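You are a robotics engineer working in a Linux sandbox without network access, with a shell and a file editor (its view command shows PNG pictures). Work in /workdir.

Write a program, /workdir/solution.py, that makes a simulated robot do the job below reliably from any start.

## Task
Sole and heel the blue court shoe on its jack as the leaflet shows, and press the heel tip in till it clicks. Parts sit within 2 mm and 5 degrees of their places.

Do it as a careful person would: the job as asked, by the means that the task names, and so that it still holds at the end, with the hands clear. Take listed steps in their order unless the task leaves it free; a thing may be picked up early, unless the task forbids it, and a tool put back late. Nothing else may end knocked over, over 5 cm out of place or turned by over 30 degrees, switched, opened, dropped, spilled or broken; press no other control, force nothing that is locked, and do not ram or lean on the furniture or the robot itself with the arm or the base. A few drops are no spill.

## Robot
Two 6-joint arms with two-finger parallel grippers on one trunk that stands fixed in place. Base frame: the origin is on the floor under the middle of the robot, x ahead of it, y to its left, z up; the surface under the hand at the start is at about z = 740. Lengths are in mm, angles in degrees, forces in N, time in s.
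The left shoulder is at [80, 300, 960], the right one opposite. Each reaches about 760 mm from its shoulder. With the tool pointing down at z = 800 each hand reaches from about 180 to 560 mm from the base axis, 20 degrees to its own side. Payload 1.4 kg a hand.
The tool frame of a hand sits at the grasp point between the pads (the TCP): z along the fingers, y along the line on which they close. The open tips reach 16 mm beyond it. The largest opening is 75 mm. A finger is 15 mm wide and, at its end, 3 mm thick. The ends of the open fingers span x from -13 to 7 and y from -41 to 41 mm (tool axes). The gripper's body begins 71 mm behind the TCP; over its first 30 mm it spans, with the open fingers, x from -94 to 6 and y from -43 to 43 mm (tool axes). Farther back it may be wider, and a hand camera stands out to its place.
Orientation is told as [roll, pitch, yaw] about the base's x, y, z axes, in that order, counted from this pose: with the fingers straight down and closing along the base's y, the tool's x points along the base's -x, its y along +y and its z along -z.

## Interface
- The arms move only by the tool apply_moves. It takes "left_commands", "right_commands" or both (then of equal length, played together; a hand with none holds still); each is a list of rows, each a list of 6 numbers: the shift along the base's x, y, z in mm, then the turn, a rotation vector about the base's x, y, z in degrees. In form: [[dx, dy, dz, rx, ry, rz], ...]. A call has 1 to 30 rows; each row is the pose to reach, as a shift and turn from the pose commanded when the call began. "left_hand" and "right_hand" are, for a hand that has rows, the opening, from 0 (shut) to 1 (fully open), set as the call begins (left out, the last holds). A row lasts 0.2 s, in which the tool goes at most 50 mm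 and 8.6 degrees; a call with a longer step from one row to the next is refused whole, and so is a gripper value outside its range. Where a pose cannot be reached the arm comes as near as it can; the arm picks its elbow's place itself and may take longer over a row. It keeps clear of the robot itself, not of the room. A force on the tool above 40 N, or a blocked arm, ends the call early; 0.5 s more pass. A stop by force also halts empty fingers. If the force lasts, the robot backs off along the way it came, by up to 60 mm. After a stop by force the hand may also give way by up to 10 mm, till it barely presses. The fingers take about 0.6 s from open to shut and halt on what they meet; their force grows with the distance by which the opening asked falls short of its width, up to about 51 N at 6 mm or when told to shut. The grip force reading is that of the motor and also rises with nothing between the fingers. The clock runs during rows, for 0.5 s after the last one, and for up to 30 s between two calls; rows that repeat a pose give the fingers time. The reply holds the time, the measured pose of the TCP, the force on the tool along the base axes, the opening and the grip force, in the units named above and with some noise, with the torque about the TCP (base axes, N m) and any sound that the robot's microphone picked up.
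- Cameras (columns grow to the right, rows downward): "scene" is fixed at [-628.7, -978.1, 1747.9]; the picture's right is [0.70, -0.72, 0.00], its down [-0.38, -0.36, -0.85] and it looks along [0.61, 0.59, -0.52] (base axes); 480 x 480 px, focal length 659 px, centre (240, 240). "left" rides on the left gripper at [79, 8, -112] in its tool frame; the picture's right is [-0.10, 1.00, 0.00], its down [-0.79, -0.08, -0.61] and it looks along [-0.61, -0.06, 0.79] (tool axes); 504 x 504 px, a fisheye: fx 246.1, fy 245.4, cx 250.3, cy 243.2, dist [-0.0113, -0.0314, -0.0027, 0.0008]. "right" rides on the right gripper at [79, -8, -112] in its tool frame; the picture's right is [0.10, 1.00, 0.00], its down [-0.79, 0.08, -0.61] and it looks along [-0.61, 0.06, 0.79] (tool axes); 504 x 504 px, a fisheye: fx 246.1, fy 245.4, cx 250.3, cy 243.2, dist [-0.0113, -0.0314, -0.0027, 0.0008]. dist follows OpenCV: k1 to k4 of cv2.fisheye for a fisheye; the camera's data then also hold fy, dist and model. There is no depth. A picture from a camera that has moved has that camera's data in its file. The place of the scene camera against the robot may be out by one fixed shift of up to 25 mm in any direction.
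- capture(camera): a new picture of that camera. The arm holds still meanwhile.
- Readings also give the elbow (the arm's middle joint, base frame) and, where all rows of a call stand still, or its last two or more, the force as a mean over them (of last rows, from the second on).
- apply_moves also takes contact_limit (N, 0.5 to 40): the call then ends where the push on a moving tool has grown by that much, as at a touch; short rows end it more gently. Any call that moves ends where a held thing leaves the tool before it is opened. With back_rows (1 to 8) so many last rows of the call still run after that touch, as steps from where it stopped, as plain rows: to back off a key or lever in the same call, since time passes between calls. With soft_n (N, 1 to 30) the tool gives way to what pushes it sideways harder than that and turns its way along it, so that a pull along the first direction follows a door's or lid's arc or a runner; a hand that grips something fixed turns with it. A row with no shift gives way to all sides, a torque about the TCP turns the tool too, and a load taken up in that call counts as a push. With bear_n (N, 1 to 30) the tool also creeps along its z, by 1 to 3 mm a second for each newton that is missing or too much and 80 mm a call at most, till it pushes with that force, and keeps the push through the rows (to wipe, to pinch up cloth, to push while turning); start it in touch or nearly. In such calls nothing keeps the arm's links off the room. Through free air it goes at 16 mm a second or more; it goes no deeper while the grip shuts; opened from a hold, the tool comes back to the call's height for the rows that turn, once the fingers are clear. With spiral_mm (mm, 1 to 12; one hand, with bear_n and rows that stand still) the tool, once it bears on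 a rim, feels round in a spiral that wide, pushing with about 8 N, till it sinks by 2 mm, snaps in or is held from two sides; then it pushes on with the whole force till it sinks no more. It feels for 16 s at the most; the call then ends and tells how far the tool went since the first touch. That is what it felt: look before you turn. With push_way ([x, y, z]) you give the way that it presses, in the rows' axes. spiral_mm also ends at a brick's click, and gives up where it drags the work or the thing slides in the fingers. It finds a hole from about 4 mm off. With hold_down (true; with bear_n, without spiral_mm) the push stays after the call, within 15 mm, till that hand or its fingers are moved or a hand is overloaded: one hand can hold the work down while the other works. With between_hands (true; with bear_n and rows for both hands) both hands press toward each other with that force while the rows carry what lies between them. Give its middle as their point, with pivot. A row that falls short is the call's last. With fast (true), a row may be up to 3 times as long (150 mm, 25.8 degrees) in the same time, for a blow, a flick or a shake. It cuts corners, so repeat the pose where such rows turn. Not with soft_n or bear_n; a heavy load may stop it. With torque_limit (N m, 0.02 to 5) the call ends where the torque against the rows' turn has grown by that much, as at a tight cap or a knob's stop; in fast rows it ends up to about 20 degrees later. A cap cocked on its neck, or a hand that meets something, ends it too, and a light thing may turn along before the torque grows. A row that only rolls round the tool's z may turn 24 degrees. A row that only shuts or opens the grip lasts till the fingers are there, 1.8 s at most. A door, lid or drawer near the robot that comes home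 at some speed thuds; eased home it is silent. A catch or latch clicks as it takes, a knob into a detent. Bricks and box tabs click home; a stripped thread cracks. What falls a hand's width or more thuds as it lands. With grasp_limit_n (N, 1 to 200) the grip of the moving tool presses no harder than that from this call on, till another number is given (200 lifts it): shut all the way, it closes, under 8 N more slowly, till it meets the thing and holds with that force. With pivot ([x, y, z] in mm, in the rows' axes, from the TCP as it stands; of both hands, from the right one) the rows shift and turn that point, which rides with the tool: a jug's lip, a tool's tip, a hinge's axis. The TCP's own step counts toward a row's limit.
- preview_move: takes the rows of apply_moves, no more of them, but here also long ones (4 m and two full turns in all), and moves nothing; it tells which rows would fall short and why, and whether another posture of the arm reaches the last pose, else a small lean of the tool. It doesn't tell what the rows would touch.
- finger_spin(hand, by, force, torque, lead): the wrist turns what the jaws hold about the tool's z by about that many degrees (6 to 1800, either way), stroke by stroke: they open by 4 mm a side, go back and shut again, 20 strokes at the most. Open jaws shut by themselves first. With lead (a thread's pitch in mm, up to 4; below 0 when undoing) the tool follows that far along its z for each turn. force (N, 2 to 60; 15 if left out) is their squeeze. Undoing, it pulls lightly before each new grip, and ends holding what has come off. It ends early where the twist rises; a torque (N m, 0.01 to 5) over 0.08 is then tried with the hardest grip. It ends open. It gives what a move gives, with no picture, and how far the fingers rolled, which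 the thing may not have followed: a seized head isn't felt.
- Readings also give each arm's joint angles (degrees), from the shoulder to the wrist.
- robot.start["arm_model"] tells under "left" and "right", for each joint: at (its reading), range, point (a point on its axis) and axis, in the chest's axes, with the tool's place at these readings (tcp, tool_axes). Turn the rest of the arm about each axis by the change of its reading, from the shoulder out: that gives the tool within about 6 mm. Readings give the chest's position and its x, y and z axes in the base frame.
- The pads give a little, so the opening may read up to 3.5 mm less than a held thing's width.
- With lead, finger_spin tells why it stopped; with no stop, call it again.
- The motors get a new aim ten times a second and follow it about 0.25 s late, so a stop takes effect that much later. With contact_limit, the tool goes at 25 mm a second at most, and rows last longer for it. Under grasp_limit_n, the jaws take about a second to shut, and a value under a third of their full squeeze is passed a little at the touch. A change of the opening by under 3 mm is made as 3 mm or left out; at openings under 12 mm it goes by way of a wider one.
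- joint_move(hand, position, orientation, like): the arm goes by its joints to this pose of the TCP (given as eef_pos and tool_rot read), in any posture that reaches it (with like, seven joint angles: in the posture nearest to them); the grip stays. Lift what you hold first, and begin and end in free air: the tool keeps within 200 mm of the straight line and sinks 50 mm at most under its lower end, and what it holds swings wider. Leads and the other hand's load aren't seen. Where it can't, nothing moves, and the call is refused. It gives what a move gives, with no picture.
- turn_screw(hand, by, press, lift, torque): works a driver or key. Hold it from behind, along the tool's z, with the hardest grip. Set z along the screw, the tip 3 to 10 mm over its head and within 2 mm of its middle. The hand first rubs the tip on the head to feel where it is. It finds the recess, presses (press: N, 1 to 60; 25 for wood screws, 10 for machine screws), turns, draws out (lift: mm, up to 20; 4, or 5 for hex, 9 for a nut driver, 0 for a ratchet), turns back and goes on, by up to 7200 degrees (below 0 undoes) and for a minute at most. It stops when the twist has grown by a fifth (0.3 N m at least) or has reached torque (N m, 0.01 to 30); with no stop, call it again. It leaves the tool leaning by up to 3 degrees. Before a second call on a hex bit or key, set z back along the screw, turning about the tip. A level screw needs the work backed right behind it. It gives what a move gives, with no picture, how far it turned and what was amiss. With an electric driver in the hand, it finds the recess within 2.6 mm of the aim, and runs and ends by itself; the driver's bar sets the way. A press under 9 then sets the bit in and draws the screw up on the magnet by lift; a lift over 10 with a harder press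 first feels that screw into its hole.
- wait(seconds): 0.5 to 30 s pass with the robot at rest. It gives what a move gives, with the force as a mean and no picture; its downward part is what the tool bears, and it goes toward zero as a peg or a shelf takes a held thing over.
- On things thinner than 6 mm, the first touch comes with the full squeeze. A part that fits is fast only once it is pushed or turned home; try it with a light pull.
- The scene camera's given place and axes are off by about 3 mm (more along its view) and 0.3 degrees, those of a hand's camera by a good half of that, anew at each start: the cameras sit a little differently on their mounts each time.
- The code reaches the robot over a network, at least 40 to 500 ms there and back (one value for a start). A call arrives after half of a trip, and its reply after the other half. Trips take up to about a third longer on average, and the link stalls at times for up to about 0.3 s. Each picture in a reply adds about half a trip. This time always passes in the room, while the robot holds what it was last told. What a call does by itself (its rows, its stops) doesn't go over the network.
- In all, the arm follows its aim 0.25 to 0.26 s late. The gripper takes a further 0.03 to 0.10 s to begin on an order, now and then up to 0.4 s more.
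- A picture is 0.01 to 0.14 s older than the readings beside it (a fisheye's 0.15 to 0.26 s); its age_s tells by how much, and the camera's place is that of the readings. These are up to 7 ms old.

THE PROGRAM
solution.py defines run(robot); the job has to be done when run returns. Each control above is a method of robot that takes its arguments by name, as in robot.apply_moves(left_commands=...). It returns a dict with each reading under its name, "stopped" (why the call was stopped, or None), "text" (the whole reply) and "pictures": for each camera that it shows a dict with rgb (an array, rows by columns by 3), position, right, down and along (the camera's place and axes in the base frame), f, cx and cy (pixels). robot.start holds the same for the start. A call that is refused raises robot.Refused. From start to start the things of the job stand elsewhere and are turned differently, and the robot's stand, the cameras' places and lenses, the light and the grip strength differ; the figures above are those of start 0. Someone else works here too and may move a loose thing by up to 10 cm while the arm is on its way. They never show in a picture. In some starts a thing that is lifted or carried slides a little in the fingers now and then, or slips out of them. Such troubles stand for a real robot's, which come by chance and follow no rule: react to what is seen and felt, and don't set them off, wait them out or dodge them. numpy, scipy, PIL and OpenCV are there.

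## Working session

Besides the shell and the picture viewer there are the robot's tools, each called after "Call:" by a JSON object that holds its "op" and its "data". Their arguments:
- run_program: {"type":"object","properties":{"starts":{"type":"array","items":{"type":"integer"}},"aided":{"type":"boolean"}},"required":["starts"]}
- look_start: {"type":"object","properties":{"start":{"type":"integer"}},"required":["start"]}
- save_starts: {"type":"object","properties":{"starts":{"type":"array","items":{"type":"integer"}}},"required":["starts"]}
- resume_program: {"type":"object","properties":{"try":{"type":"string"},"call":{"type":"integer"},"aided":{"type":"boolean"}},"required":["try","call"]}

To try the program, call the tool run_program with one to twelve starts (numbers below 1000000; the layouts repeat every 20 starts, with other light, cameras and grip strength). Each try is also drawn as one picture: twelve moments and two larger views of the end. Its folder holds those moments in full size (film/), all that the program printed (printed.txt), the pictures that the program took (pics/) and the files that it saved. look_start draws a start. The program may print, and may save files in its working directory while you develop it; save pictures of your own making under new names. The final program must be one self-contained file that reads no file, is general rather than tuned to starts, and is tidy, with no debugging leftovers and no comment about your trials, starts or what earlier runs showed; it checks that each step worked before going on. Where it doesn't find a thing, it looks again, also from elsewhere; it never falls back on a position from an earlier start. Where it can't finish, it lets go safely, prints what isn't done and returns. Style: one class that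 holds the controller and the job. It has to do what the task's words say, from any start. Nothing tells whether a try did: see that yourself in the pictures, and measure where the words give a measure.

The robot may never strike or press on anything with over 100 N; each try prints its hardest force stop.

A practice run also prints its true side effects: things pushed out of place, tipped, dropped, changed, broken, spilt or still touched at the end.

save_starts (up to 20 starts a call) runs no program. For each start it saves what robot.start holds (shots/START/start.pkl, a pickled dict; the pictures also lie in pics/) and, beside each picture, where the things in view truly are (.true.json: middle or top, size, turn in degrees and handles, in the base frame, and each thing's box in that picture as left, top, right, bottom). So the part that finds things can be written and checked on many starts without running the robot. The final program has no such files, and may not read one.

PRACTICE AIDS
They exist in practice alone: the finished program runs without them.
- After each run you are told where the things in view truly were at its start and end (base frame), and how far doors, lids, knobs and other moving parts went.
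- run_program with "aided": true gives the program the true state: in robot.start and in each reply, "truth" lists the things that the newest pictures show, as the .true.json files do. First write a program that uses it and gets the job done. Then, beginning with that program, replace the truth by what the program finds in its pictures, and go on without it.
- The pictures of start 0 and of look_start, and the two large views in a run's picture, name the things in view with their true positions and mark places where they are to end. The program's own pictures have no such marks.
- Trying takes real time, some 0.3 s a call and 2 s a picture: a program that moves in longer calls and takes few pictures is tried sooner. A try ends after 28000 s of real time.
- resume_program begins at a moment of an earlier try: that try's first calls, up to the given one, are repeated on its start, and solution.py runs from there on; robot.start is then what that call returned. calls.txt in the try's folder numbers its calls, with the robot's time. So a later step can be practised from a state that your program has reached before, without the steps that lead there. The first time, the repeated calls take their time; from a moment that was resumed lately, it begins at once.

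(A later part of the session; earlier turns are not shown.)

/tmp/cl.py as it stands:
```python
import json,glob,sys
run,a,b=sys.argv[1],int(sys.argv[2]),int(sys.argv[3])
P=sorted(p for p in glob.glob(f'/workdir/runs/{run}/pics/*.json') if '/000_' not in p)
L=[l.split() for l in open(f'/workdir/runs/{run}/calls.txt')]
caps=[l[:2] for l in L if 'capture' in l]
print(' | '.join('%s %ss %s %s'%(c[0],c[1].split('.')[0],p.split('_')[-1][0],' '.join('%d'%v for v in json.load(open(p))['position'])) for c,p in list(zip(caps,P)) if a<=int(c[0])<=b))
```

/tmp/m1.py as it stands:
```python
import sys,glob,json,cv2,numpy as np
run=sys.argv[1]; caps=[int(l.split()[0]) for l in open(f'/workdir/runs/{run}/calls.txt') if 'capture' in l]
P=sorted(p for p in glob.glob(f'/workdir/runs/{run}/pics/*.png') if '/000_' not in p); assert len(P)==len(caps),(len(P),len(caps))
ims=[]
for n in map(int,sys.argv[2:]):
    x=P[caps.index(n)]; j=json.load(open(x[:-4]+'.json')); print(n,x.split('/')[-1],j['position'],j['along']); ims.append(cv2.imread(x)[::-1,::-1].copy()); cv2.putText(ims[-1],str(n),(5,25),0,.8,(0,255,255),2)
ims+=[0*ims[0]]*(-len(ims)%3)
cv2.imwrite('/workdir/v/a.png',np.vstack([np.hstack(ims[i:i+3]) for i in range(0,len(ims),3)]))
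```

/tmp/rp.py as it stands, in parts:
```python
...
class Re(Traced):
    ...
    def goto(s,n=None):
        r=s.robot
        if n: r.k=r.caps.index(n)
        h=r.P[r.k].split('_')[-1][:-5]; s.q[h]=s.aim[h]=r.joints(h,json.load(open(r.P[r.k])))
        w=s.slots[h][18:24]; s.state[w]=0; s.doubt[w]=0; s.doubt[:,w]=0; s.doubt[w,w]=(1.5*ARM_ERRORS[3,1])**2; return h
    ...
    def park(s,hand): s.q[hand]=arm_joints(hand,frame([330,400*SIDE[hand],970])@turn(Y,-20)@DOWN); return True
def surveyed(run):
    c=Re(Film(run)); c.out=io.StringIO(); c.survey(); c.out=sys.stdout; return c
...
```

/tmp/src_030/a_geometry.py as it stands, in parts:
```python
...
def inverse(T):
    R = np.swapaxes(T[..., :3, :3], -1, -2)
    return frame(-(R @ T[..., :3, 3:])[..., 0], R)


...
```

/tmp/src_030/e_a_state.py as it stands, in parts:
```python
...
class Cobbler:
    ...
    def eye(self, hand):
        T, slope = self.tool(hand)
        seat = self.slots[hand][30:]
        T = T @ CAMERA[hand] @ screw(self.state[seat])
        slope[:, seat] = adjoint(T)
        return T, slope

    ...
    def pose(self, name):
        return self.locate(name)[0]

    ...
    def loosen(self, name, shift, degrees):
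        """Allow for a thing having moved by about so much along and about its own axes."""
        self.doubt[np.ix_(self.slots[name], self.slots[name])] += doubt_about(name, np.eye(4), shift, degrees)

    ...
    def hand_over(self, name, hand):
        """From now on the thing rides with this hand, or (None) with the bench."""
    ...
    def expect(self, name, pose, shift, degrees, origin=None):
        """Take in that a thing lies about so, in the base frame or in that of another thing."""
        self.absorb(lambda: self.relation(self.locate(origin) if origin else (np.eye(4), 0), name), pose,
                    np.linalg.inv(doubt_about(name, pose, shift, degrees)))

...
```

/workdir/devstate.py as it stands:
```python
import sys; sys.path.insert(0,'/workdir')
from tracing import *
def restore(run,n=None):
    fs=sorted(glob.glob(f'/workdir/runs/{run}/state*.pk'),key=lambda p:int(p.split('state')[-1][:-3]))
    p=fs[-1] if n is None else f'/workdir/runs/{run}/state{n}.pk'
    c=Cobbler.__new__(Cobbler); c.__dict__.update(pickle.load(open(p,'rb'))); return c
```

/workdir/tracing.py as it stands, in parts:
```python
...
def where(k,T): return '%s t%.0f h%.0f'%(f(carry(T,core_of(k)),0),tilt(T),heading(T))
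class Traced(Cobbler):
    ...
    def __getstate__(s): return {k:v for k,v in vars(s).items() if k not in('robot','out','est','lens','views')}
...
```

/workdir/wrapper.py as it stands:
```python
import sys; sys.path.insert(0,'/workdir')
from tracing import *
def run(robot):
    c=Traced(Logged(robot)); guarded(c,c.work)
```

View /workdir/v/hid.png

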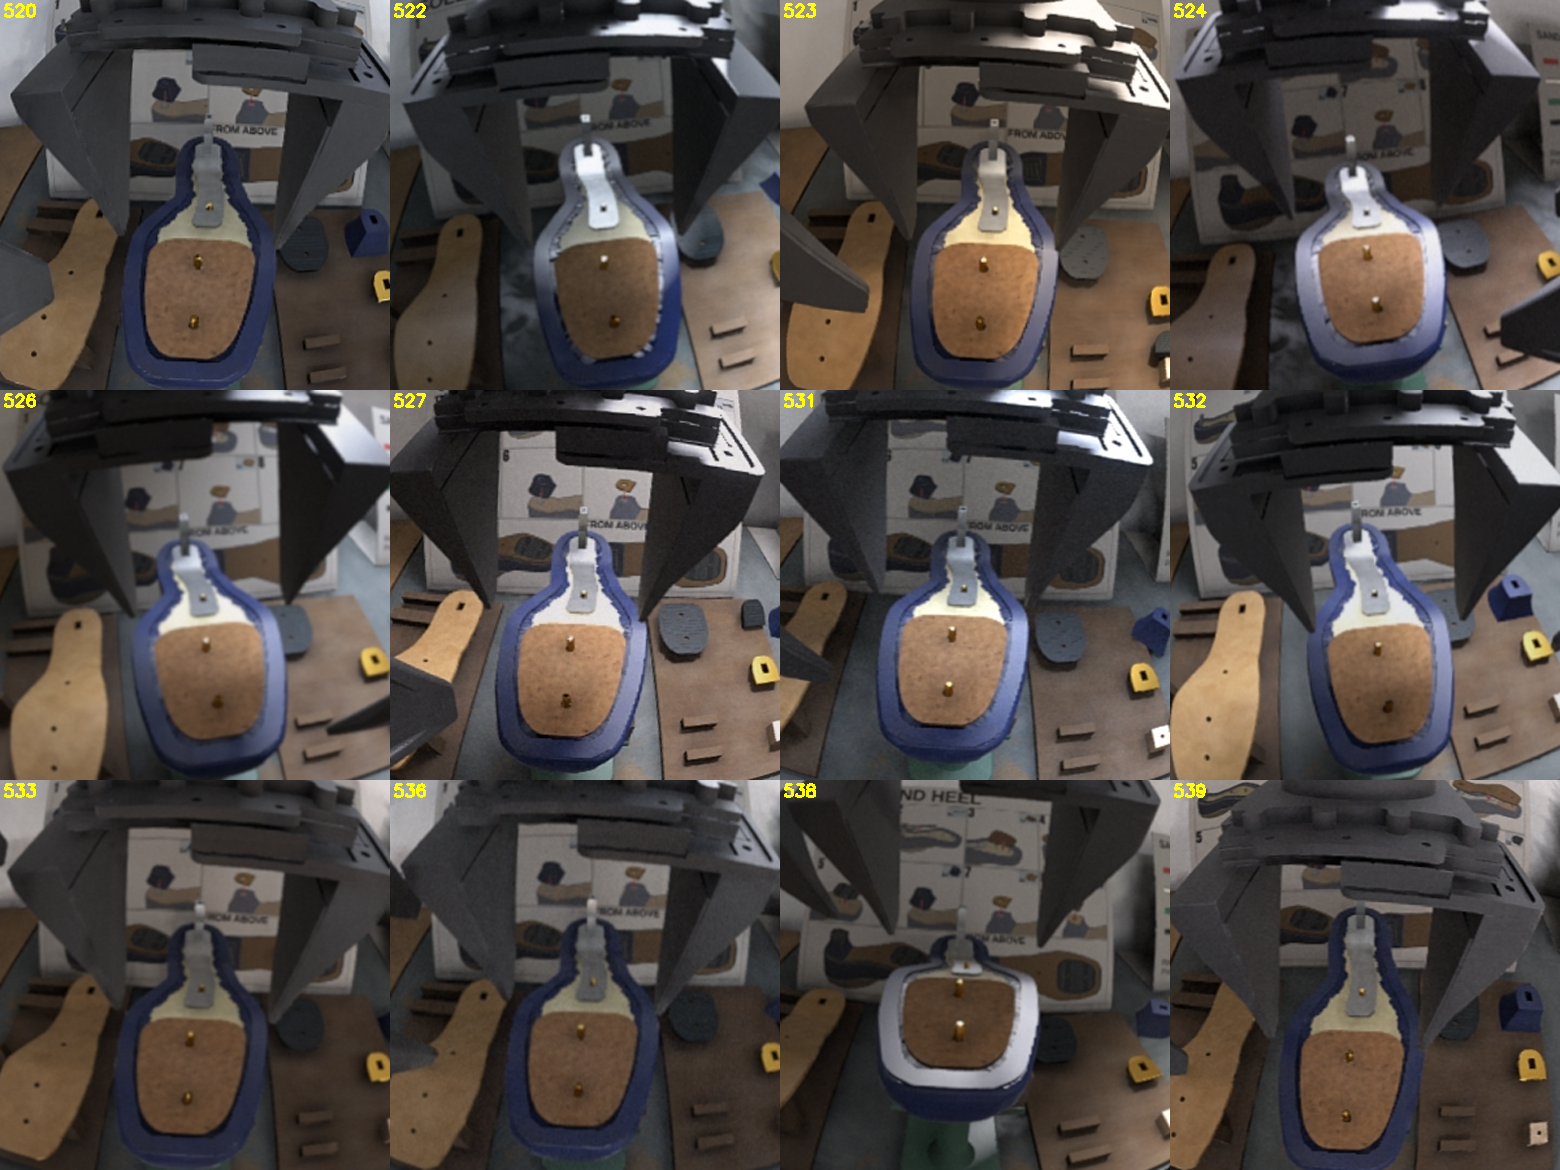

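```bash
cd /workdir; python3 /tmp/cl.py 030_start538 30 360
```

```text
30 87s l 449 157 983 | 32 93s l 398 52 976 | 34 97s l 495 246 971 | 36 100s l 472 238 989 | 39 107s l 397 197 874 | 41 110s l 398 196 848 | 44 115s l 398 195 833 | 46 119s l 398 195 825 | 49 128s l 551 200 978 | 52 136s l 571 337 910 | 54 142s l 458 200 907 | 55 149s l 457 200 907 | 57 152s l 399 194 866 | 59 155s l 397 194 850 | 62 161s l 398 196 834 | 64 165s l 398 196 824 | 67 172s l 523 192 978 | 69 178s l 532 321 906 | 71 183s l 448 217 895 | 72 191s l 448 216 895 | 74 193s l 382 210 888 | 76 197s l 380 210 871 | 79 202s l 382 210 857 | 84 214s l 383 209 846 | 87 219s l 383 210 879 | 89 224s l 395 -11 1001 | 91 229s l 395 -11 1001 | 92 230s r 483 -208 1027 | 94 233s l 395 -11 978 | 95 234s r 483 -208 1027 | 105 260s l 398 -12 978 | 106 261s r 483 -208 1027 | 111 273s l 397 -11 977 | 112 274s r 483 -208 1026 | 114 276s l 398 -13 972 | 115 277s r 483 -208 1026 | 117 280s l 399 -16 971 | 118 282s r 483 -208 1026 | 120 284s l 398 -14 978 | 121 285s r 483 -208 1026 | 126 297s l 397 -13 978 | 127 298s r 483 -208 1026 | 129 300s l 397 -13 972 | 130 302s r 483 -208 1026 | 132 304s l 396 -14 948 | 133 305s r 484 -208 1026 | 136 312s l 396 -13 945 | 137 313s r 484 -208 1026 | 139 316s l 397 -13 940 | 140 317s r 484 -208 1026 | 142 320s l 397 -13 935 | 143 321s r 484 -208 1026 | 145 323s l 397 -13 935 | 146 324s r 484 -208 1026 | 149 329s l 399 -13 964 | 150 331s r 484 -208 1026 | 153 340s r 350 -161 899 | 155 343s r 349 -150 885 | 158 348s r 350 -139 870 | 161 355s r 350 -137 861 | 164 360s r 350 -142 893 | 166 365s r 356 -22 1027 | 169 373s l 420 204 923 | 170 374s r 356 -22 1011 | 172 377s l 420 204 923 | 173 378s r 361 -15 1012 | 184 406s l 420 203 923 | 185 407s r 383 5 983 | 188 414s l 438 234 994 |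 190 420s l 407 116 1047 | 191 421s r 380 3 1016 | 192 447s l 407 116 1048 | 193 448s r 380 4 1016 | 195 455s l 474 233 946 | 197 462s l 416 93 1069 | 198 463s r 380 4 1016 | 199 470s l 416 92 1069 | 200 471s r 380 4 1016 | 202 474s l 446 102 1051 | 204 476s l 452 124 1042 | 205 477s r 380 4 1016 | 206 504s l 452 124 1042 | 207 505s r 380 4 1016 | 209 508s l 437 106 1040 | 211 510s l 437 98 1041 | 212 511s r 380 4 1016 | 213 535s l 436 98 1042 | 214 536s r 380 4 1016 | 216 540s l 414 120 1031 | 218 542s l 417 116 1041 | 219 543s r 380 4 1016 | 220 571s l 417 116 1041 | 221 572s r 380 4 1016 | 223 574s l 417 109 1009 | 225 577s l 410 107 1018 | 226 578s r 380 4 1016 | 227 603s l 409 106 1018 | 228 604s r 380 4 1016 | 230 612s l 480 228 946 | 232 619s l 440 120 1077 | 233 620s r 380 4 1016 | 234 645s l 441 119 1078 | 235 646s r 380 4 1017 | 238 653s r 330 -19 980 | 241 661s l 381 64 1018 | 242 662s r 327 -18 971 | 244 664s l 381 63 1017 | 245 665s r 327 -18 964 | 249 675s l 381 63 1017 | 250 675s r 327 -18 958 | 252 678s l 381 63 1017 | 253 679s r 328 -18 953 | 255 682s l 382 63 1017 | 256 683s r 328 -18 951 | 259 688s l 382 63 1017 | 260 689s r 329 -19 986 | 263 698s l 394 120 876 | 265 701s l 394 119 851 | 268 706s l 396 119 836 | 271 712s l 396 119 828 | 274 717s l 396 121 859 | 276 722s l 407 -22 982 | 279 730s l 407 -22 963 | 280 731s r 441 -159 1020 | 282 733s l 408 -23 959 | 283 734s r 442 -159 1020 | 287 743s l 409 -23 960 | 288 744s r 442 -159 1020 | 292 753s l 409 -23 958 | 293 753s r 442 -159 1020 | 295 756s l 411 -24 955 | 296 757s r 442 -159 1020 | 298 760s l 414 -27 948 | 299 760s r 442 -159 1020 | 301 763s l 414 -27 954 | 302 764s r 442 -159 1020 | 304 767s l 409 -24 962 | 305 768s r 442 -159 1020 | 313 788s l 411 -24 961 | 314 789s r 442 -158 1019 | 316 791s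 l 410 -25 953 | 317 792s r 442 -158 1019 | 319 795s l 410 -25 938 | 320 796s r 442 -158 1019 | 323 802s l 410 -24 933 | 324 803s r 442 -158 1019 | 326 806s l 410 -25 926 | 327 807s r 442 -158 1019 | 329 809s l 410 -25 922 | 330 810s r 442 -159 1019 | 333 815s l 410 -25 957 | 334 816s r 442 -159 1019 | 337 825s r 471 -142 902 | 339 828s r 469 -139 879 | 342 833s r 470 -134 862 | 347 845s r 470 -133 854 | 350 850s r 469 -134 883 | 352 855s r 345 -26 1012 | 355 863s l 464 87 1052 | 356 864s r 342 -25 1003 | 358 866s l 464 87 1052 | 359 867s r 342 -22 1000
```

```bash
cd /workdir; python3 /tmp/m1.py 030_start538 44 46 64 173 184 185 190 191 193
```

```text
44 057_left.png [398.1, 195.4, 833.0] [0.9725, 0.0157, -0.2324]
46 060_left.png [398.9, 195.8, 825.6] [0.9727, 0.0167, -0.2316]
64 082_left.png [398.1, 196.1, 824.8] [0.973, 0.0198, -0.2299]
173 206_right.png [361.1, -15.3, 1012.1] [0.796, -0.0188, -0.605]
184 218_left.png [420.9, 203.2, 923.2] [0.1299, -0.9704, 0.2039]
185 219_right.png [383.1, 5.7, 983.1] [0.8612, 0.0115, -0.5083]
190 225_left.png [407.1, 116.7, 1047.8] [0.5833, -0.0389, -0.8113]
191 226_right.png [380.5, 3.7, 1016.7] [0.8943, 0.0317, -0.4463]
193 229_right.png [380.3, 4.0, 1016.5] [0.8941, 0.0321, -0.4468]
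```

View /workdir/v/a.png

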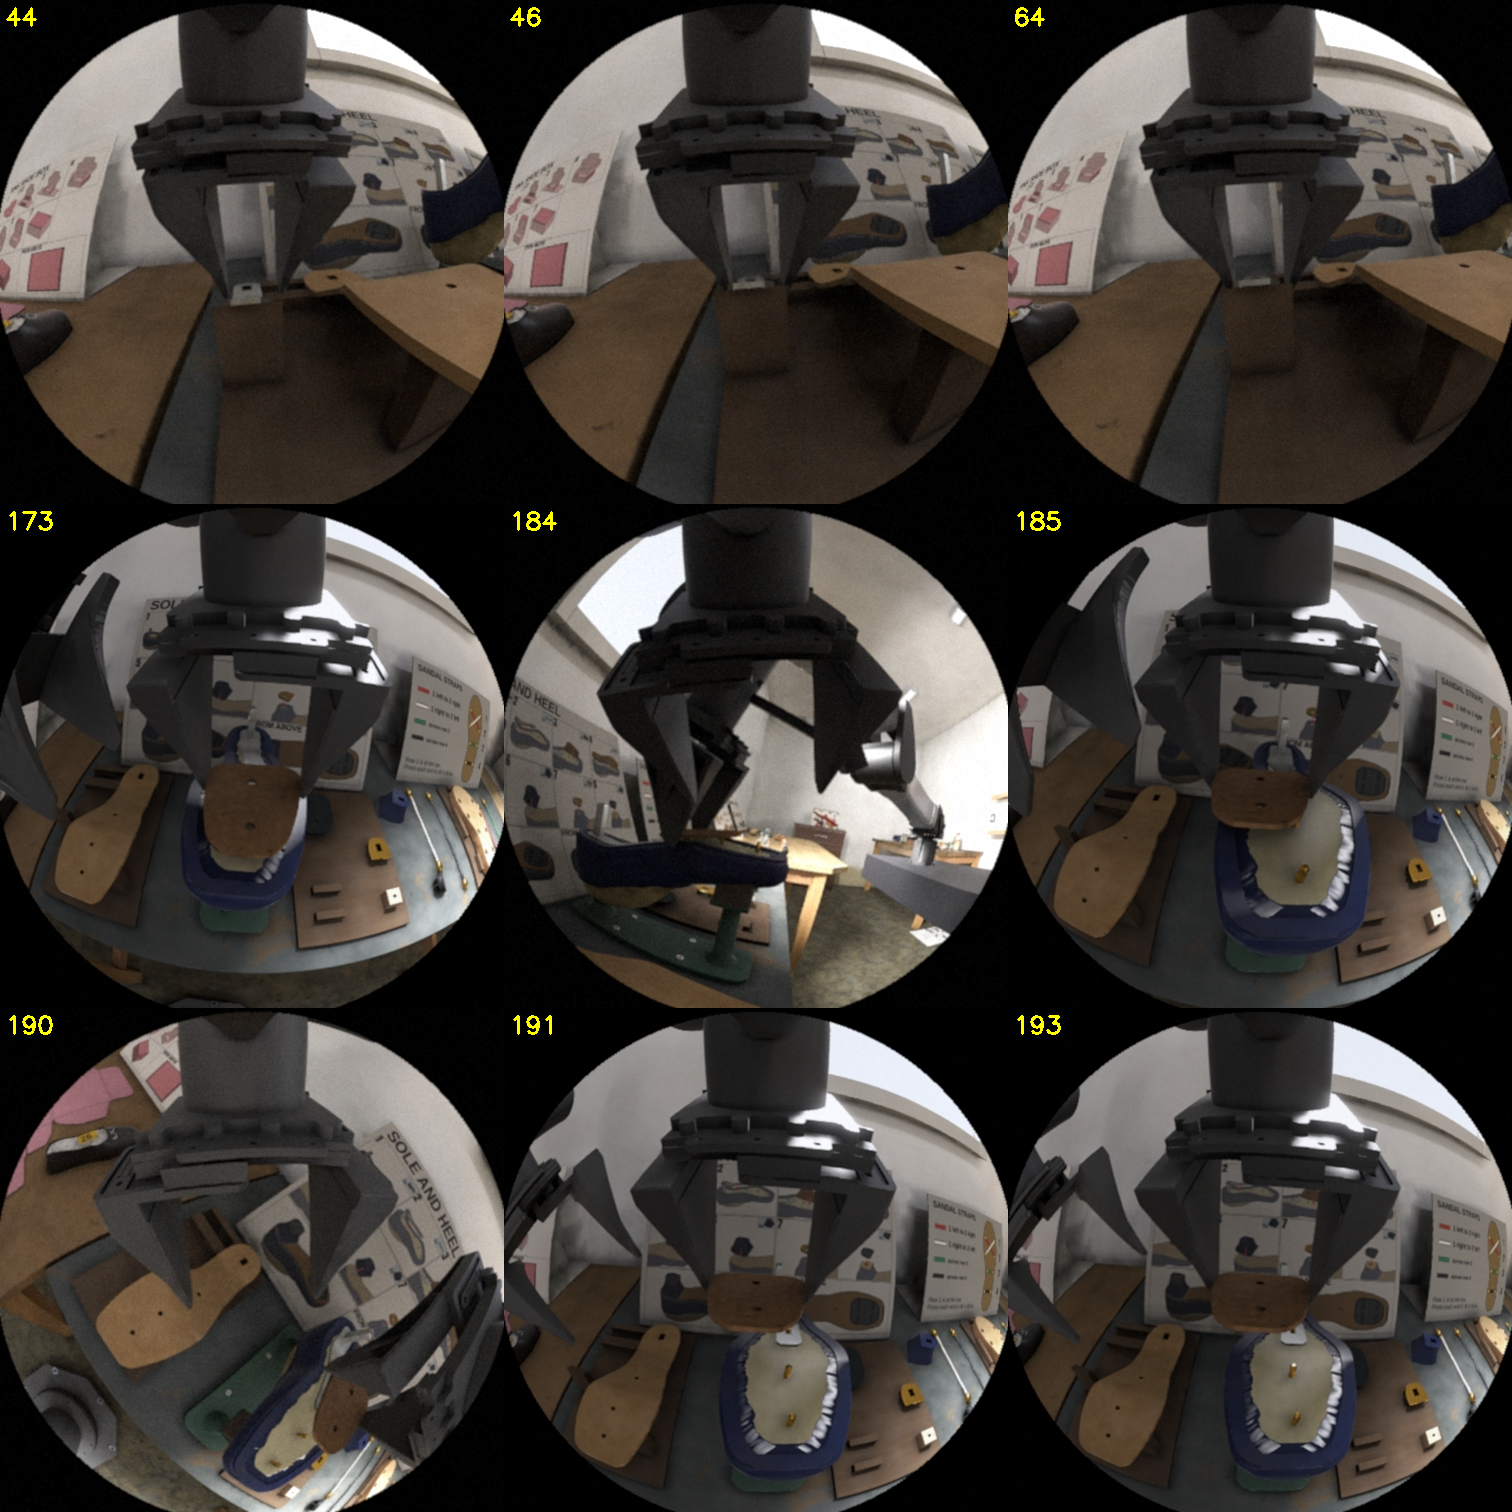

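```bash
cd /workdir; cat /tmp/rp.py; cat tr.sh; cp wrapper.py solution.py
```

```text
import sys,json; sys.path.insert(0,'/workdir')
from devstate import *
import io
class Film:
    def __init__(s,run):
        d=f'/workdir/runs/{run}/'; s.caps=[int(l.split()[0]) for l in open(d+'calls.txt') if 'capture' in l]
        s.P=sorted(p for p in glob.glob(d+'pics/*.json') if '/000_' not in p); s.k=0; s.n=0; s.last={}; s.Refused=KeyError
        pics={h:s.pic(d+f'pics/000_{h}.json') for h in SIDE}; s.start={'pictures':pics,'clock':0}
        for h in SIDE:
            q=s.joints(h,pics[h]); sg=-SIDE[h]
            s.start[h+'_joint angles']=np.insert(q/DEG*[sg,1,1,1,sg,sg]+[0,0,0,0,90,0],2,0); s.start[h+'_eef_pos']=arm_chain(h,q)[0][:3,3]
    def pic(s,p): return {**json.load(open(p)),'rgb':cv2.imread(p[:-4]+'png')[...,::-1]}
    def joints(s,h,j): return arm_joints(h,frame(j['position'],np.array([j['right'],j['down'],j['along']]).T)@inverse(CAMERA[h]))
    def capture(s,camera): s.n=s.caps[s.k]; s.k+=1; return {'pictures':{camera:s.pic(s.P[s.k-1])}}
class Re(Traced):
    def opened(s): s.out=sys.stdout; s.est=io.BytesIO(); s.t0=time.time()
    def goto(s,n=None):
        r=s.robot
        if n: r.k=r.caps.index(n)
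        h=r.P[r.k].split('_')[-1][:-5]; s.q[h]=s.aim[h]=r.joints(h,json.load(open(r.P[r.k])))
        w=s.slots[h][18:24]; s.state[w]=0; s.doubt[w]=0; s.doubt[:,w]=0; s.doubt[w,w]=(1.5*ARM_ERRORS[3,1])**2; return h
    def view(s,hand,*a): assert s.goto()==hand; s.look(hand); return True
    def park(s,hand): s.q[hand]=arm_joints(hand,frame([330,400*SIDE[hand],970])@turn(Y,-20)@DOWN); return True
def surveyed(run):
    c=Re(Film(run)); c.out=io.StringIO(); c.survey(); c.out=sys.stdout; return c
if __name__=='__main__':
    c=surveyed('028_start402'); print({k:where(k,c.pose(k)) for k in c.poses}); pickle.dump(c.__getstate__(),open('/tmp/s402.pk','wb'))
#!/bin/bash
# tr.sh RUN from to [grep -v pattern]
awk -v a=$2 -v b=$3 '$1>=a && $1<=b' runs/$1/trace.txt | grep -vE "${4:-XXXX}" | sed -E 's/ [a-z]{3}! [0-9.]+\/[0-9]+//g; s/ \| in / in /; s/\.0 / /g; s/\.0\]/]/g; s/-0([] ])/0\1/g; s/  +/ /g' | cut -c1-170
```

Call:
{"op": "run_program", "data": {"starts": [538,523,532,533], "aided": true}}

```text
start 538: the program ran to its end; ended at 967 s after 468 calls; force stops 0; side effects: none; picture: runs/031_start538/film.png
truly, at the start (base frame, mm): steel shank middle [554.0, 200.0, 779.0], turned -178.0 degrees; leather sole middle [517.0, 120.0, 782.0], turned -178.0 degrees; cork filler middle [448.0, -134.0, 759.0], turned -178.0 degrees; rubber tread middle [578.0, -130.0, 760.0], turned -178.0 degrees; block heel middle [606.0, -294.0, 756.0], turned 66.0 degrees; heel plate middle [518.0, -220.0, 759.0], turned -178.0 degrees; heel tip middle [446.0, -331.0, 748.0], turned -91.0 degrees; white strap end middle [476.0, -352.0, 746.0], turned -91.0 degrees; black strap end middle [424.0, -414.0, 746.0], turned -90.0 degrees; tagged party shoe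 middle [490.0, 400.0, 760.0], turned -2.0 degrees; pink shoe box right inner wall middle [298.0, 426.0, 741.0], turned to 0.0 degrees (shut 90.0, open 0.0); parts board middle [517.0, -172.0, 752.0], turned -88.0 degrees; white strap middle [564.0, -354.0, 744.0]; black strap middle [535.0, -414.0, 743.0]; sole rest middle [516.0, 145.0, 770.0], turned -178.0 degrees; pink shoe box right wall top middle [298.0, 460.0, 741.0], turned to 0.0 degrees (shut 90.0, open 0.0)
truly, at the end (base frame, mm): leather sole middle [526.0, -30.0, 869.0], turned -180.0 degrees; rubber tread middle [451.0, -27.0, 892.0], turned -180.0 degrees; block heel middle [616.0, -30.0, 867.0], turned 180.0 degrees; heel plate middle [616.0, -30.0, 884.0], turned -180.0 degrees; heel tip middle [616.0, -30.0, 885.0], turned 179.0 degrees; pink shoe box right inner wall middle [298.0, 426.0, 741.0], turned to 0.0 degrees (shut 90.0, open 0.0); black strap end middle [424.0, -414.0, 746.0], turned -90.0 degrees; pink shoe box right wall top middle [298.0, 460.0, 741.0], turned to 0.0 degrees (shut 90.0, open 0.0); pink shoe box right outer wall middle [298.0, 495.0, 741.0], turned to 0.0 degrees (shut 90.0, open 0.0); pink shoe box right back ear middle [397.0, 499.0, 741.0], turned to 0.0 degrees (shut 90.0, open 0.0); tagged party shoe middle [490.0, 400.0, 760.0], turned -2.0 degrees; white strap end middle [476.0, -352.0, 746.0], turned -91.0 degrees; pink shoe box right front ear middle [198.0, 499.0, 741.0], turned to -0.0 degrees (shut 90.0, open 0.0); black strap middle [535.0, -414.0, 743.0]; pink shoe box right lid wing middle [499.0, 514.0, 741.0], turned to 0.0 degrees (shut 90.0, open 0.0); cork sandal sole middle [535.0, -519.0, 760.0], turned 0.0 degrees
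truly, parts that move: pink shoe box right inner wall turns from 90 (shut) to 0 (open) degrees: 0 at the start, 0 to 0 on the way, 0 at the end; pink shoe box right wall top turns from 90 (shut) to 0 (open) degrees: 0 at the start, 0 to 0 on the way, 0 at the end; pink shoe box right outer wall turns from 90 (shut) to 0 (open) degrees: 0 at the start, 0 to 0 on the way, 0 at the end; pink shoe box right back ear turns from 90 (shut) to 0 (open) degrees: 0 at the start, 0 to 0 on the way, 0 at the end; pink shoe box right front ear turns from 90 (shut) to 0 (open) degrees: -0 at the start, -0 to -0 on the way, -0 at the end; pink shoe box right lid wing turns from 90 (shut) to 0 (open) degrees: 0 at the start, 0 to 0 on the way, 0 at the end
Trying again: the shank is not seen where it was.
Trying again: the shank is not seen where it was.
Trying again: the tip does not seem to sit right.
The shoe is soled and heeled, and the tip has clicked home.

start 523: the program ran to its end; ended at 529 s after 348 calls; force stops 0; side effects: none; picture: runs/031_start523/film.png
truly, at the start (base frame, mm): steel shank middle [444.0, 133.0, 779.0], turned -176.0 degrees; leather sole middle [411.0, 52.0, 782.0], turned -176.0 degrees; cork filler middle [341.0, -178.0, 759.0], turned 177.0 degrees; rubber tread middle [471.0, -185.0, 760.0], turned 177.0 degrees; block heel middle [483.0, -356.0, 756.0], turned -128.0 degrees; heel plate middle [404.0, -269.0, 759.0], turned 177.0 degrees; heel tip middle [350.0, -267.0, 757.0], turned 152.0 degrees; tagged party shoe middle [390.0, 350.0, 760.0], turned -2.0 degrees; parts board middle [407.0, -221.0, 752.0], turned -93.0 degrees; white strap end middle [347.0, -404.0, 746.0], turned -90.0 degrees; white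 strap middle [435.0, -405.0, 744.0]; black strap middle [435.0, -464.0, 743.0]; pink shoe box right lid wing middle [399.0, 464.0, 741.0], turned to 0.0 degrees (shut 90.0, open 0.0); black strap end middle [324.0, -464.0, 746.0], turned -90.0 degrees; unsoled court shoe middle [425.0, -79.0, 830.0], turned -180.0 degrees; pink shoe box right back ear middle [297.0, 449.0, 741.0], turned to 0.0 degrees (shut 90.0, open 0.0)
truly, at the end (base frame, mm): leather sole middle [425.0, -80.0, 869.0], turned -180.0 degrees; rubber tread middle [352.0, -78.0, 892.0], turned -180.0 degrees; block heel middle [516.0, -79.0, 867.0], turned -180.0 degrees; heel plate middle [517.0, -80.0, 884.0], turned -180.0 degrees; heel tip middle [516.0, -80.0, 884.0], turned 179.0 degrees; tagged party shoe middle [390.0, 350.0, 760.0], turned -2.0 degrees; white strap end middle [347.0, -404.0, 746.0], turned -90.0 degrees; black strap end middle [324.0, -464.0, 746.0], turned -90.0 degrees; pink shoe box right back ear middle [297.0, 449.0, 741.0], turned to 0.0 degrees (shut 90.0, open 0.0); white strap middle [435.0, -405.0, 744.0]; black strap middle [435.0, -464.0, 743.0]; pink shoe box right inner wall middle [198.0, 376.0, 741.0], turned to 0.0 degrees (shut 90.0, open 0.0); pink shoe box right wall top middle [198.0, 410.0, 741.0], turned to 0.0 degrees (shut 90.0, open 0.0); pink shoe box right outer wall middle [198.0, 445.0, 741.0], turned to 0.0 degrees (shut 90.0, open 0.0); cork sandal sole middle [435.0, -569.0, 760.0], turned 0.0 degrees; white strap end middle [523.0, -404.0, 746.0], turned -90.0 degrees
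truly, parts that move: pink shoe box right lid wing turns from 90 (shut) to 0 (open) degrees: 0 at the start, 0 to 0 on the way, 0 at the end; pink shoe box right back ear turns from 90 (shut) to 0 (open) degrees: 0 at the start, 0 to 0 on the way, 0 at the end; pink shoe box right inner wall turns from 90 (shut) to 0 (open) degrees: 0 at the start, 0 to 0 on the way, 0 at the end; pink shoe box tuck flap turns from 90 (shut) to 0 (open) degrees: -0 at the start, -0 to -0 on the way, -0 at the end; pink shoe box lid turns from 90 (shut) to 0 (open) degrees: -0 at the start, -0 to -0 on the way, -0 at the end; pink shoe box right wall top turns from 90 (shut) to 0 (open) degrees: 0 at the start, 0 to 0 on the way, 0 at the end; pink shoe box right outer wall turns from 90 (shut) to 0 (open) degrees: 0 at the start, 0 to 0 on the way, 0 at the end; pink shoe box back wall turns from 90 (shut) to 0 (open) degrees: -0 at the start, -0 to -0 on the way, -0 at the end
Trying again: the plate does not seem to sit right.
The shoe is soled and heeled, and the tip has clicked home.

start 532: the program ran to its end; ended at 663 s after 397 calls; force stops 0; side effects: none; picture: runs/031_start532/film.png
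truly, at the start (base frame, mm): steel shank middle [408.0, 238.0, 779.0], turned -180.0 degrees; leather sole middle [368.0, 159.0, 782.0], turned -180.0 degrees; cork filler middle [301.0, -84.0, 759.0], turned -177.0 degrees; rubber tread middle [431.0, -78.0, 760.0], turned -177.0 degrees; block heel middle [447.0, -165.0, 764.0], turned -177.0 degrees; heel plate middle [373.0, -169.0, 759.0], turned -177.0 degrees; heel tip middle [416.0, -281.0, 748.0], turned 3.0 degrees; white strap middle [385.0, -305.0, 744.0]; black strap middle [385.0, -364.0, 743.0]; white strap end middle [473.0, -304.0, 746.0], turned -90.0 degrees; white strap end middle [297.0, -304.0, 746.0], turned -90.0 degrees; black strap end middle [496.0, -364.0, 746.0], turned -90.0 degrees; sole rest middle [368.0, 184.0, 770.0], turned -180.0 degrees; black strap end middle [274.0, -364.0, 746.0], turned -90.0 degrees; tagged party shoe middle [340.0, 450.0, 760.0], turned -2.0 degrees; cork sandal sole middle [385.0, -469.0, 760.0], turned 0.0 degrees
truly, at the end (base frame, mm): leather sole middle [375.0, 21.0, 869.0], turned -180.0 degrees; rubber tread middle [302.0, 22.0, 892.0], turned 179.0 degrees; block heel middle [466.0, 20.0, 867.0], turned -180.0 degrees; heel plate middle [467.0, 20.0, 884.0], turned -180.0 degrees; heel tip middle [466.0, 20.0, 884.0], turned 179.0 degrees; tagged party shoe middle [340.0, 450.0, 760.0], turned -2.0 degrees; cork sandal sole middle [385.0, -469.0, 760.0], turned 0.0 degrees; black strap middle [385.0, -364.0, 743.0]; black strap end middle [274.0, -364.0, 746.0], turned -90.0 degrees; white strap end middle [297.0, -304.0, 746.0], turned -90.0 degrees; white strap middle [385.0, -305.0, 744.0]; black strap end middle [496.0, -364.0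, 746.0], turned -90.0 degrees; white strap end middle [473.0, -304.0, 746.0], turned -90.0 degrees; pink shoe box right lid wing middle [349.0, 564.0, 741.0], turned to 0.0 degrees (shut 90.0, open 0.0); sole rest middle [369.0, 183.0, 770.0], turned 180.0 degrees; pattern card middle [614.0, -470.0, 860.0], turned -90.0 degrees
truly, parts that move: pink shoe box right lid wing turns from 90 (shut) to 0 (open) degrees: 0 at the start, 0 to 0 on the way, 0 at the end; pink shoe box right outer wall turns from 90 (shut) to 0 (open) degrees: 0 at the start, 0 to 0 on the way, 0 at the end; pink shoe box lid turns from 90 (shut) to 0 (open) degrees: -0 at the start, -0 to -0 on the way, -0 at the end; pink shoe box back wall turns from 90 (shut) to 0 (open) degrees: -0 at the start, -0 to -0 on the way, -0 at the end; pink shoe box right back ear turns from 90 (shut) to 0 (open) degrees: 0 at the start, 0 to 0 on the way, 0 at the end; pink shoe box right inner wall turns from 90 (shut) to 0 (open) degrees: 0 at the start, 0 to 0 on the way, 0 at the end; pink shoe box right wall top turns from 90 (shut) to 0 (open) degrees: 0 at the start, 0 to 0 on the way, 0 at the end
The shoe is soled and heeled, and the tip has clicked home.

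start 533: the program ran to its end; ended at 676 s after 379 calls; force stops 0; side effects: none; picture: runs/031_start533/film.png
truly, at the start (base frame, mm): steel shank middle [465.0, 223.0, 779.0], turned 180.0 degrees; leather sole middle [425.0, 145.0, 782.0], turned 180.0 degrees; cork filler middle [357.0, -98.0, 759.0], turned 180.0 degrees; rubber tread middle [487.0, -98.0, 760.0], turned 180.0 degrees; block heel middle [488.0, -251.0, 756.0], turned 13.0 degrees; heel plate middle [424.0, -186.0, 759.0], turned -180.0 degrees; heel tip middle [345.0, -268.0, 748.0], turned 11.0 degrees; white strap middle [435.0, -305.0, 744.0]; white strap end middle [347.0, -304.0, 746.0], turned -90.0 degrees; black strap middle [435.0, -364.0, 743.0]; black strap end middle [324.0, -364.0, 746.0], turned -90.0 degrees; white strap end middle [523.0, -304.0, 746.0], turned -90.0 degrees; sole rest middle [425.0, 170.0, 770.0], turned -180.0 degrees; tagged party shoe middle [390.0, 450.0, 760.0], turned -2.0 degrees; black strap end middle [546.0, -364.0, 746.0], turned -90.0 degrees; cork sandal sole middle [435.0, -469.0, 760.0], turned 0.0 degrees
truly, at the end (base frame, mm): leather sole middle [425.0, 21.0, 869.0], turned -180.0 degrees; rubber tread middle [352.0, 22.0, 892.0], turned 180.0 degrees; block heel middle [516.0, 21.0, 867.0], turned 180.0 degrees; heel plate middle [517.0, 20.0, 884.0], turned 180.0 degrees; heel tip middle [516.0, 20.0, 884.0], turned 180.0 degrees; black strap end middle [324.0, -364.0, 746.0], turned -90.0 degrees; tagged party shoe middle [390.0, 450.0, 760.0], turned -2.0 degrees; white strap end middle [347.0, -304.0, 746.0], turned -90.0 degrees; cork sandal sole middle [435.0, -469.0, 760.0], turned 0.0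 degrees; black strap middle [435.0, -364.0, 743.0]; white strap middle [435.0, -305.0, 744.0]; pink shoe box right inner wall middle [198.0, 476.0, 741.0], turned to 0.0 degrees (shut 90.0, open 0.0); white strap end middle [523.0, -304.0, 746.0], turned -90.0 degrees; black strap end middle [546.0, -364.0, 746.0], turned -90.0 degrees; sole rest middle [425.0, 170.0, 770.0], turned 180.0 degrees; parts board middle [425.0, -137.0, 752.0], turned -90.0 degrees
truly, parts that move: pink shoe box right back ear turns from 90 (shut) to 0 (open) degrees: 0 at the start, 0 to 0 on the way, 0 at the end; pink shoe box right inner wall turns from 90 (shut) to 0 (open) degrees: 0 at the start, 0 to 0 on the way, 0 at the end; pink shoe box right lid wing turns from 90 (shut) to 0 (open) degrees: 0 at the start, 0 to 0 on the way, 0 at the end; pink shoe box right wall top turns from 90 (shut) to 0 (open) degrees: 0 at the start, 0 to 0 on the way, 0 at the end; pink shoe box back wall turns from 90 (shut) to 0 (open) degrees: -0 at the start, -0 to -0 on the way, -0 at the end; pink shoe box right outer wall turns from 90 (shut) to 0 (open) degrees: 0 at the start, 0 to 0 on the way, 0 at the end; pink shoe box lid turns from 90 (shut) to 0 (open) degrees: -0 at the start, -0 to -0 on the way, -0 at the end; pink shoe box tuck flap turns from 90 (shut) to 0 (open) degrees: -0 at the start, -0 to -0 on the way, -0 at the end
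The shoe is soled and heeled, and the tip has clicked home.
```

```bash
cd /workdir; cp /tmp/solution_030.py solution.py; grep -nE "MOUNT|MISHAP" runs/031_start538/trace.txt; n=$(grep "MOUNT cork" runs/031_start538/trace.txt | cut -d' ' -f1); ./tr.sh 031_start538 $n $((n+36)); echo; ./tr.sh 031_start538 36 47
```

```text
49:37 MOUNT shank clock 96.6 real 148
62:47 MISHAP the shank is not seen where it was
86:64 MISHAP the shank is not seen where it was
154:119 MOUNT cork clock 256.4 real 367
197:154 MOUNT sole clock 320.4 real 469
255:203 MOUNT tread clock 403.2 real 591
303:243 MOUNT heel clock 477.1 real 708
404:321 MOUNT plate clock 650.4 real 953
456:365 MOUNT tip clock 730.7 real 1120
572:460 MISHAP the tip does not seem to sit right
119 look r sho 0.65/217 sha 0.67/137 | at [553 -28 864] t0 h0 off [0.2 0.1 0.5 0.2 -0.5 0.3] r[0 -0.1 0.3] | T [565 -31 864] t0 h0
119 ADVANCE shank
119 MOUNT cork clock 256.4 real 367
119 ADVANCE cork
120 travel l [330 400 970] miss [3 2 -1] 0.0s
120 PICK cork right way [0.26 -0.01 -0.97] close [0.05 1.00 0.00] at [-148 1 41] width 58.3
121 travel r [449 -150 817] miss [0 0 -6] 0.5s
122 look r sho 0.88/48 cor 0.84/147 | at [436 -131 759] t0 h2 | T [448 -134 759] t0 h2
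123 glide r [-0.4 -1.1 0.1]
124 look r sho 0.65/40 cor 0.83/150 | at [436 -131 759] t0 h2 | T [448 -134 759] t0 h2
125 fingers r 69.3 -> 69 0.0
126 glide r [-1.6 -1 -0.5]
127 look r cor 0.83/153 | at [436 -131 759] t0 h2 | T [448 -134 759] t0 h2
128 glide r [-0.6 0.1 0.4]
129 look r cor 0.84/154 | at [436 -131 759] t0 h2 | T [448 -134 759] t0 h2
130 fingers r 0 -> 56.8 55.8
131 slide r [0 -5.2 35] miss [-2.4 3.6 -2.3] F [0 1 -2]
132 look r cor 0.81/148 in [0.2 0 -0.8] [0 0 0] | T [445 -136 792] t0 h2
132 ADVANCE cork
132 FIT cork shoe
133 travel r [454 -25 935] miss [2 -5 7] 0.8s
134 look r sho 0.77/149 cor 0.69/147 in [0.2 0 -0.8] [0 0 0] off [1.9 -4.3 42.8 1.9 -4.5 43.4] r[0.1 -1 -0.3] | T [455 -33 928] t1 h0
135 glide r [-1.4 -1.7 -4.3]
136 travel l [400 60 969] miss [-1 1 -3] 0.0s
137 look l sho 0.75/143 cor 0.54/78 in [0.3 0 -0.9] [0 0 0] off [-1.7 -1.6 21.3 -1.7 -1.6 21] r[-0.4 0.6 -0.1] | T [451 -31 907] t1 h0
138 look r sho 0.78/143 cor 0.76/146 in [0.3 0 -0.9] [0 0 0] off [-1.4 -1.6 21.3 -1.4 -1.6 20.9] r[-0.4 0.6 0.1] | T [451 -31 907] t1 h0
139 slide r [1.3 1.5 -2.7] miss [-0.7 -1.1 -0.6] F [4 2 0]
140 look l sho 0.68/135 cor 0.58/78 in [0.3 0 -1] [0 0 0] off [-0.8 -1.2 17.7 -0.8 -1.1 17.4] r[-0.2 0.4 0] | T [452 -30 903] t0 h0
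141 look r sho 0.77/148 cor 0.73/147 in [0.2 0 -0.9] [0 0 0] off [-0.9 -1.1 17.6 -0.9 -1.1 17.3] r[-0.1 0.5 0.1] | T [452 -30 903] t0 h0
141 THREAD cork
142 glide r [0.3 -0.3 0.4]
143 look l sho 0.73/126 cor 0.65/78 in [0.2 0 -0.8] [0 0 0] off [0.3 -0.3 14.3 0.3 -0.3 14.2] r[0 0.2 -0.1] | T [453 -29 900] t0 h0
144 look r sho 0.74/151 cor 0.74/148 in [0.2 0 -0.8] [0 0 0] off [0.3 -0.2 14.3 0.3 -0.2 14.2] r[0 0.2 0] | T [453 -29 900] t0 h0
145 slide r [-0.4 0.2 -8.4] miss [0.2 -0.3 0.2] F [2 1 1]
146 look l sho 0.70/105 cor 0.63/72 in [0.2 0.1 -0.8] [0 0 0] off [0.1 -0.3 6 0.1 -0.4 6] r[0 0 -0.2] | T [453 -29 892] t0 h0
147 look r sho 0.73/149 cor 0.68/137 in [0.1 -0.2 -0.8] [0 0 0] off [0.1 -0.2 6 0.1 -0.1 5.9] r[-0.1 0.1 0.2] | T [453 -29 892] t0 h0
148 slide r [-0.2 0.1 -8] miss [1.3 -1.3 3.6] F [-1 -1 1]
149 look l sho 0.64/105 cor 0.76/65 in [0.1 -0.2 -0.8] [0 0 0] off [1.4 -1.2 1.6 1.4 -1.3 1.7] r[0 0 -0.1] | T [453 -29 888] t0 h0
150 look r sho 0.63/166 cor 0.72/134 in [0 -0.2 -0.8] [0 0 0] off [1 -0.3 1.9 1 -0.1 1.9] r[0.2 0.1 0.3] | T [453 -29 888] t0 h0
150 RELEASE cork
151 fingers r 67.8 -> 67.7 0.2
152 slide r [0 0 35] miss [-1 0.6 3] F [-2 -2 -1]
153 look l sho 0.68/83 cor 0.68/78 | at [442 -25 885] t0 h-1 off [0.7 0.3 -0.2 0.7 -0.2 -0.2] r[0.3 0 -0.9] | T [453 -29 886] t0 h0
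154 look r sho 0.73/191 cor 0.80/137 | at [441 -25 885] t0 h-1 off [0.6 0.3 -0.1 0.6 0.1 -0.1] r[0.1 -0.1 -0.3] | T [453 -29 886] t0 h0
154 ADVANCE cork
154 MOUNT sole clock 320.4 real 469
154 ADVANCE sole
155 travel r [330 -400 970] miss [1 0 -2] 0.0s
155 PICK sole left way [0.61 0.02 -0.79] close [-0.02 1.00 0.01] at [-71 -3 23] width 56.7

36 look l | 
37 travel l [330 400 970] miss [2 -1 1] 0.0s
37 MOUNT shank clock 96.6 real 148
37 ADVANCE shank
37 PICK shank left way [0.64 0.04 -0.77] close [-0.04 1.00 0.02] at [-67 -4 20] width 19.2
38 travel l [521 199 835] miss [-2 3 4] 0.0s
39 look l sho 0.63/65 sha 0.88/107 | at [544 203 779] t0 h1 | T [554 200 779] t0 h2
40 glide l [-1.3 -1 -1.3]
41 look l sho 0.62/54 sha 0.81/93 | at [544 203 779] t0 h1 | T [554 200 779] t0 h2
42 fingers l 30.2 -> 30.2 0.1
43 glide l [-1.6 0 -1.7]
44 look l sho 0.82/45 sha 0.82/56 | at [544 203 779] t0 h1 | T [554 200 779] t0 h2
45 glide l [-0.2 -0.3 0]
46 look l sho 0.80/44 | at [544 203 779] t0 h1 | T [554 200 779] t0 h2
47 slide l [0 -0.8 45] miss [-0.3 1.9 -3] F [-1 0 -1]
47 MISHAP the shank is not seen where it was
47 RETREAT
47 FIND shank
47 CONFIRM shank
```

```bash
cd /workdir; awk '$1>=166 && $1<=187' runs/030_start538/calls.txt | cut -c1-200
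```

```text
166 365.5 s capture
167 368.8 s apply_moves
168 373.3 s apply_moves
169 373.7 s capture
170 374.6 s capture
171 376.5 s apply_moves
172 377.0 s capture
173 378.0 s capture
174 381.6 s apply_moves
175 384.3 s apply_moves
176 387.0 s apply_moves
177 389.7 s apply_moves
178 392.4 s apply_moves
179 395.1 s apply_moves
180 397.9 s apply_moves
181 400.6 s apply_moves
182 403.4 s apply_moves
183 406.0 s apply_moves
184 406.4 s capture
185 407.4 s capture
186 410.5 s apply_moves
187 413.8 s apply_moves
```

```bash
cd /workdir; cat > /tmp/r538.py <<'E'
import sys; sys.path.insert(0,'/tmp')
from rp import *
c=surveyed('030_start538'); print({k:where(k,c.pose(k)) for k in c.poses})
def look(n,name): c.cur=name; h=c.goto(n); return c.look(h,name)
def take(name,h,w):
    c.opening[h]=w; c.hand_over(name,h); c.width=w; c.grip=inverse(c.poses[name]); c.loosen(name,[1.5,1.5,.5],[1.5,1.5,3])
c.opening['left']=30
for n in (74,76,79,84): look(n,'shank')
take('shank','left',17.5)
for n in (87,89,91,92,94,95,105,106,117,118,129,130,132,133,139,140,145,146): look(n,'shank')
c.hand_over('shank',None); c.opening['left']=28; c.loosen('shank',[1,1,4],2.5)
for n in (149,150): look(n,'shank')
c.expect('shank',np.eye(4),.5,.5,'shoe'); c.done.append('shank'); c.park('left'); c.opening['left']=75
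for n in (153,155): look(n,'cork')
c.opening['right']=69
for n in (158,161): look(n,'cork')
take('cork','right',56.8)
for n in (164,166): look(n,'cork')
pickle.dump(c.__getstate__(),open('/tmp/s538.pk','wb'))
c.goto(170)
for n in (169,170,172,173,184,185): look(n,'cork')
E
timeout 580 python3 /tmp/r538.py 2>&1 | cut -c1-220
```

```text
Traceback (most recent call last):
  File "/tmp/r538.py", line 3, in <module>
    c=surveyed('030_start538'); print({k:where(k,c.pose(k)) for k in c.poses})
  File "/tmp/rp.py", line 25, in surveyed
    c=Re(Film(run)); c.out=io.StringIO(); c.survey(); c.out=sys.stdout; return c
                                          ~~~~~~~~^^
  File "/workdir/cobbler.py", line 1360, in survey
    self.view(hand, carry(self.pose('shoe'), [MESH['shoe'].middle[0], 0, 20]), way, distance)
    ~~~~~~~~~^^^^^^^^^^^^^^^^^^^^^^^^^^^^^^^^^^^^^^^^^^^^^^^^^^^^^^^^^^^^^^^^^^^^^^^^^^^^^^^^
  File "/tmp/rp.py", line 22, in view
    def view(s,hand,*a): assert s.goto()==hand; s.look(hand); return True
                                ^^^^^^^^^^^^^^
AssertionError
```

```bash
cd /workdir; python3 /tmp/cl.py 030_start538 0 37;  python3 /tmp/cl.py 031_start538 0 37; ./tr.sh 031_start538 0 37
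```

```text
3 4s l 375 51 1159 | 7 17s r 460 -94 1179 | 9 23s r 467 -99 1094 | 11 26s r 470 -155 1026 | 13 31s r 392 -39 1011 | 15 35s r 438 -218 974 | 17 42s r 407 -122 932 | 19 46s r 441 -289 929 | 21 60s r 436 -259 963 | 24 73s l 417 40 1100 | 26 79s l 470 124 993 | 28 82s l 366 20 1008 | 30 87s l 449 157 983 | 32 93s l 398 52 976 | 34 97s l 495 246 971 | 36 100s l 472 238 989
3 4s l 375 51 1159 | 7 16s r 459 -95 1178 | 9 22s r 468 -99 1095 | 11 25s r 470 -154 1026 | 13 30s r 392 -39 1011 | 15 34s r 437 -217 971 | 17 39s r 407 -122 931 | 19 43s r 441 -290 928 | 21 55s r 473 -240 975 | 24 67s l 418 41 1100 | 26 73s l 467 121 995 | 28 77s l 382 16 1017 | 30 81s l 473 116 1000 | 32 86s l 413 88 991 | 34 90s l 489 249 1000 | 36 93s l 471 252 965
1 anchor l [0 -0.7 0] False 1.1s
2 travel l [424 86 1038] miss [5 4 -4] 0.0s
3 look l | 
3 identify shoe score 0.66/225 at [521 -30 875] t3 h2 3.2s
4 travel l [330 400 970] miss [1 -3 1] 0.0s
5 anchor r [0 0 0] False 1.1s
6 travel r [520 -110 1049] miss [-1 -5 -1] 0.0s
7 look r | 
7 identify shoe score 0.79/248 at [526 -23 876] t3 h1 2.9s
8 travel r [505 -104 946] miss [-4 3 5] 0.0s
9 look r sho 0.85/328 | 
10 travel r [534 -122 903] miss [-1 0 3] 0.0s
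11 look r sho 0.85/351 | 
12 travel r [497 -16 934] miss [2 -1 7] 0.3s
13 look r sho 0.80/361 | 
14 travel r [519 -188 872] miss [-1 7 2] 0.3s
15 look r sho 0.88/173 | 
15 identify cork score 0.84/122 at [435 -131 758] t1 h3 0.6s
15 identify tread score 0.66/100 at [566 -126 757] t1 h1 0.6s
15 identify plate score 0.74/90 at [506 -216 760] t4 h2 0.8s
15 identify holder score 0.85/53 at [428 -220 758] t8 h2 0.6s
16 travel r [489 -166 845] miss [-1 -3 -7] 0.0s
17 look r sho 0.70/125 | 
18 travel r [540 -245 851] miss [0 3 2] 0.4s
19 look r sho 0.65/149 | 
19 identify heel score 0.74/291 at [593 -289 757] t0 h-114 4.2s
19 identify tip score 0.52/66 at [429 -327 750] t22 h118 3.3s
20 travel r [483 -288 850] miss [1 3 -4] 0.0s
21 look r | 
21 identify tip score 0.55/74 at [353 -164 755] t103 h70 3.9s
22 travel r [330 -400 970] miss [0 -1 0] 0.0s
23 travel l [483 50 971] miss [-1 4 2] 0.0s
24 look l sho 0.65/289 | 
25 travel l [490 -3 947] miss [0 2 4] 0.0s
26 look l sho 0.82/362 | 
27 travel l [495 -30 982] miss [1 4 2] 0.0s
28 look l sho 0.77/290 | 
29 travel l [556 156 905] miss [4 -1 5] 0.0s
30 look l sho 0.71/93 | 
30 identify sole score 0.89/212 at [507 123 780] t0 h2 0.7s
30 identify shank score 0.80/146 at [544 202 778] t1 h1 1.6s
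31 travel l [506 117 911] miss [1 -1 -5] 0.0s
32 look l sho 0.71/192 | 
33 travel l [563 228 884] miss [2 1 3] 0.4s
34 look l sho 0.66/90 | 
35 travel l [533 254 851] miss [0 -2 -8] 0.0s
36 look l | 
37 travel l [330 400 970] miss [2 -1 1] 0.0s
37 MOUNT shank clock 96.6 real 148
37 ADVANCE shank
37 PICK shank left way [0.64 0.04 -0.77] close [-0.04 1.00 0.02] at [-67 -4 20] width 19.2
```

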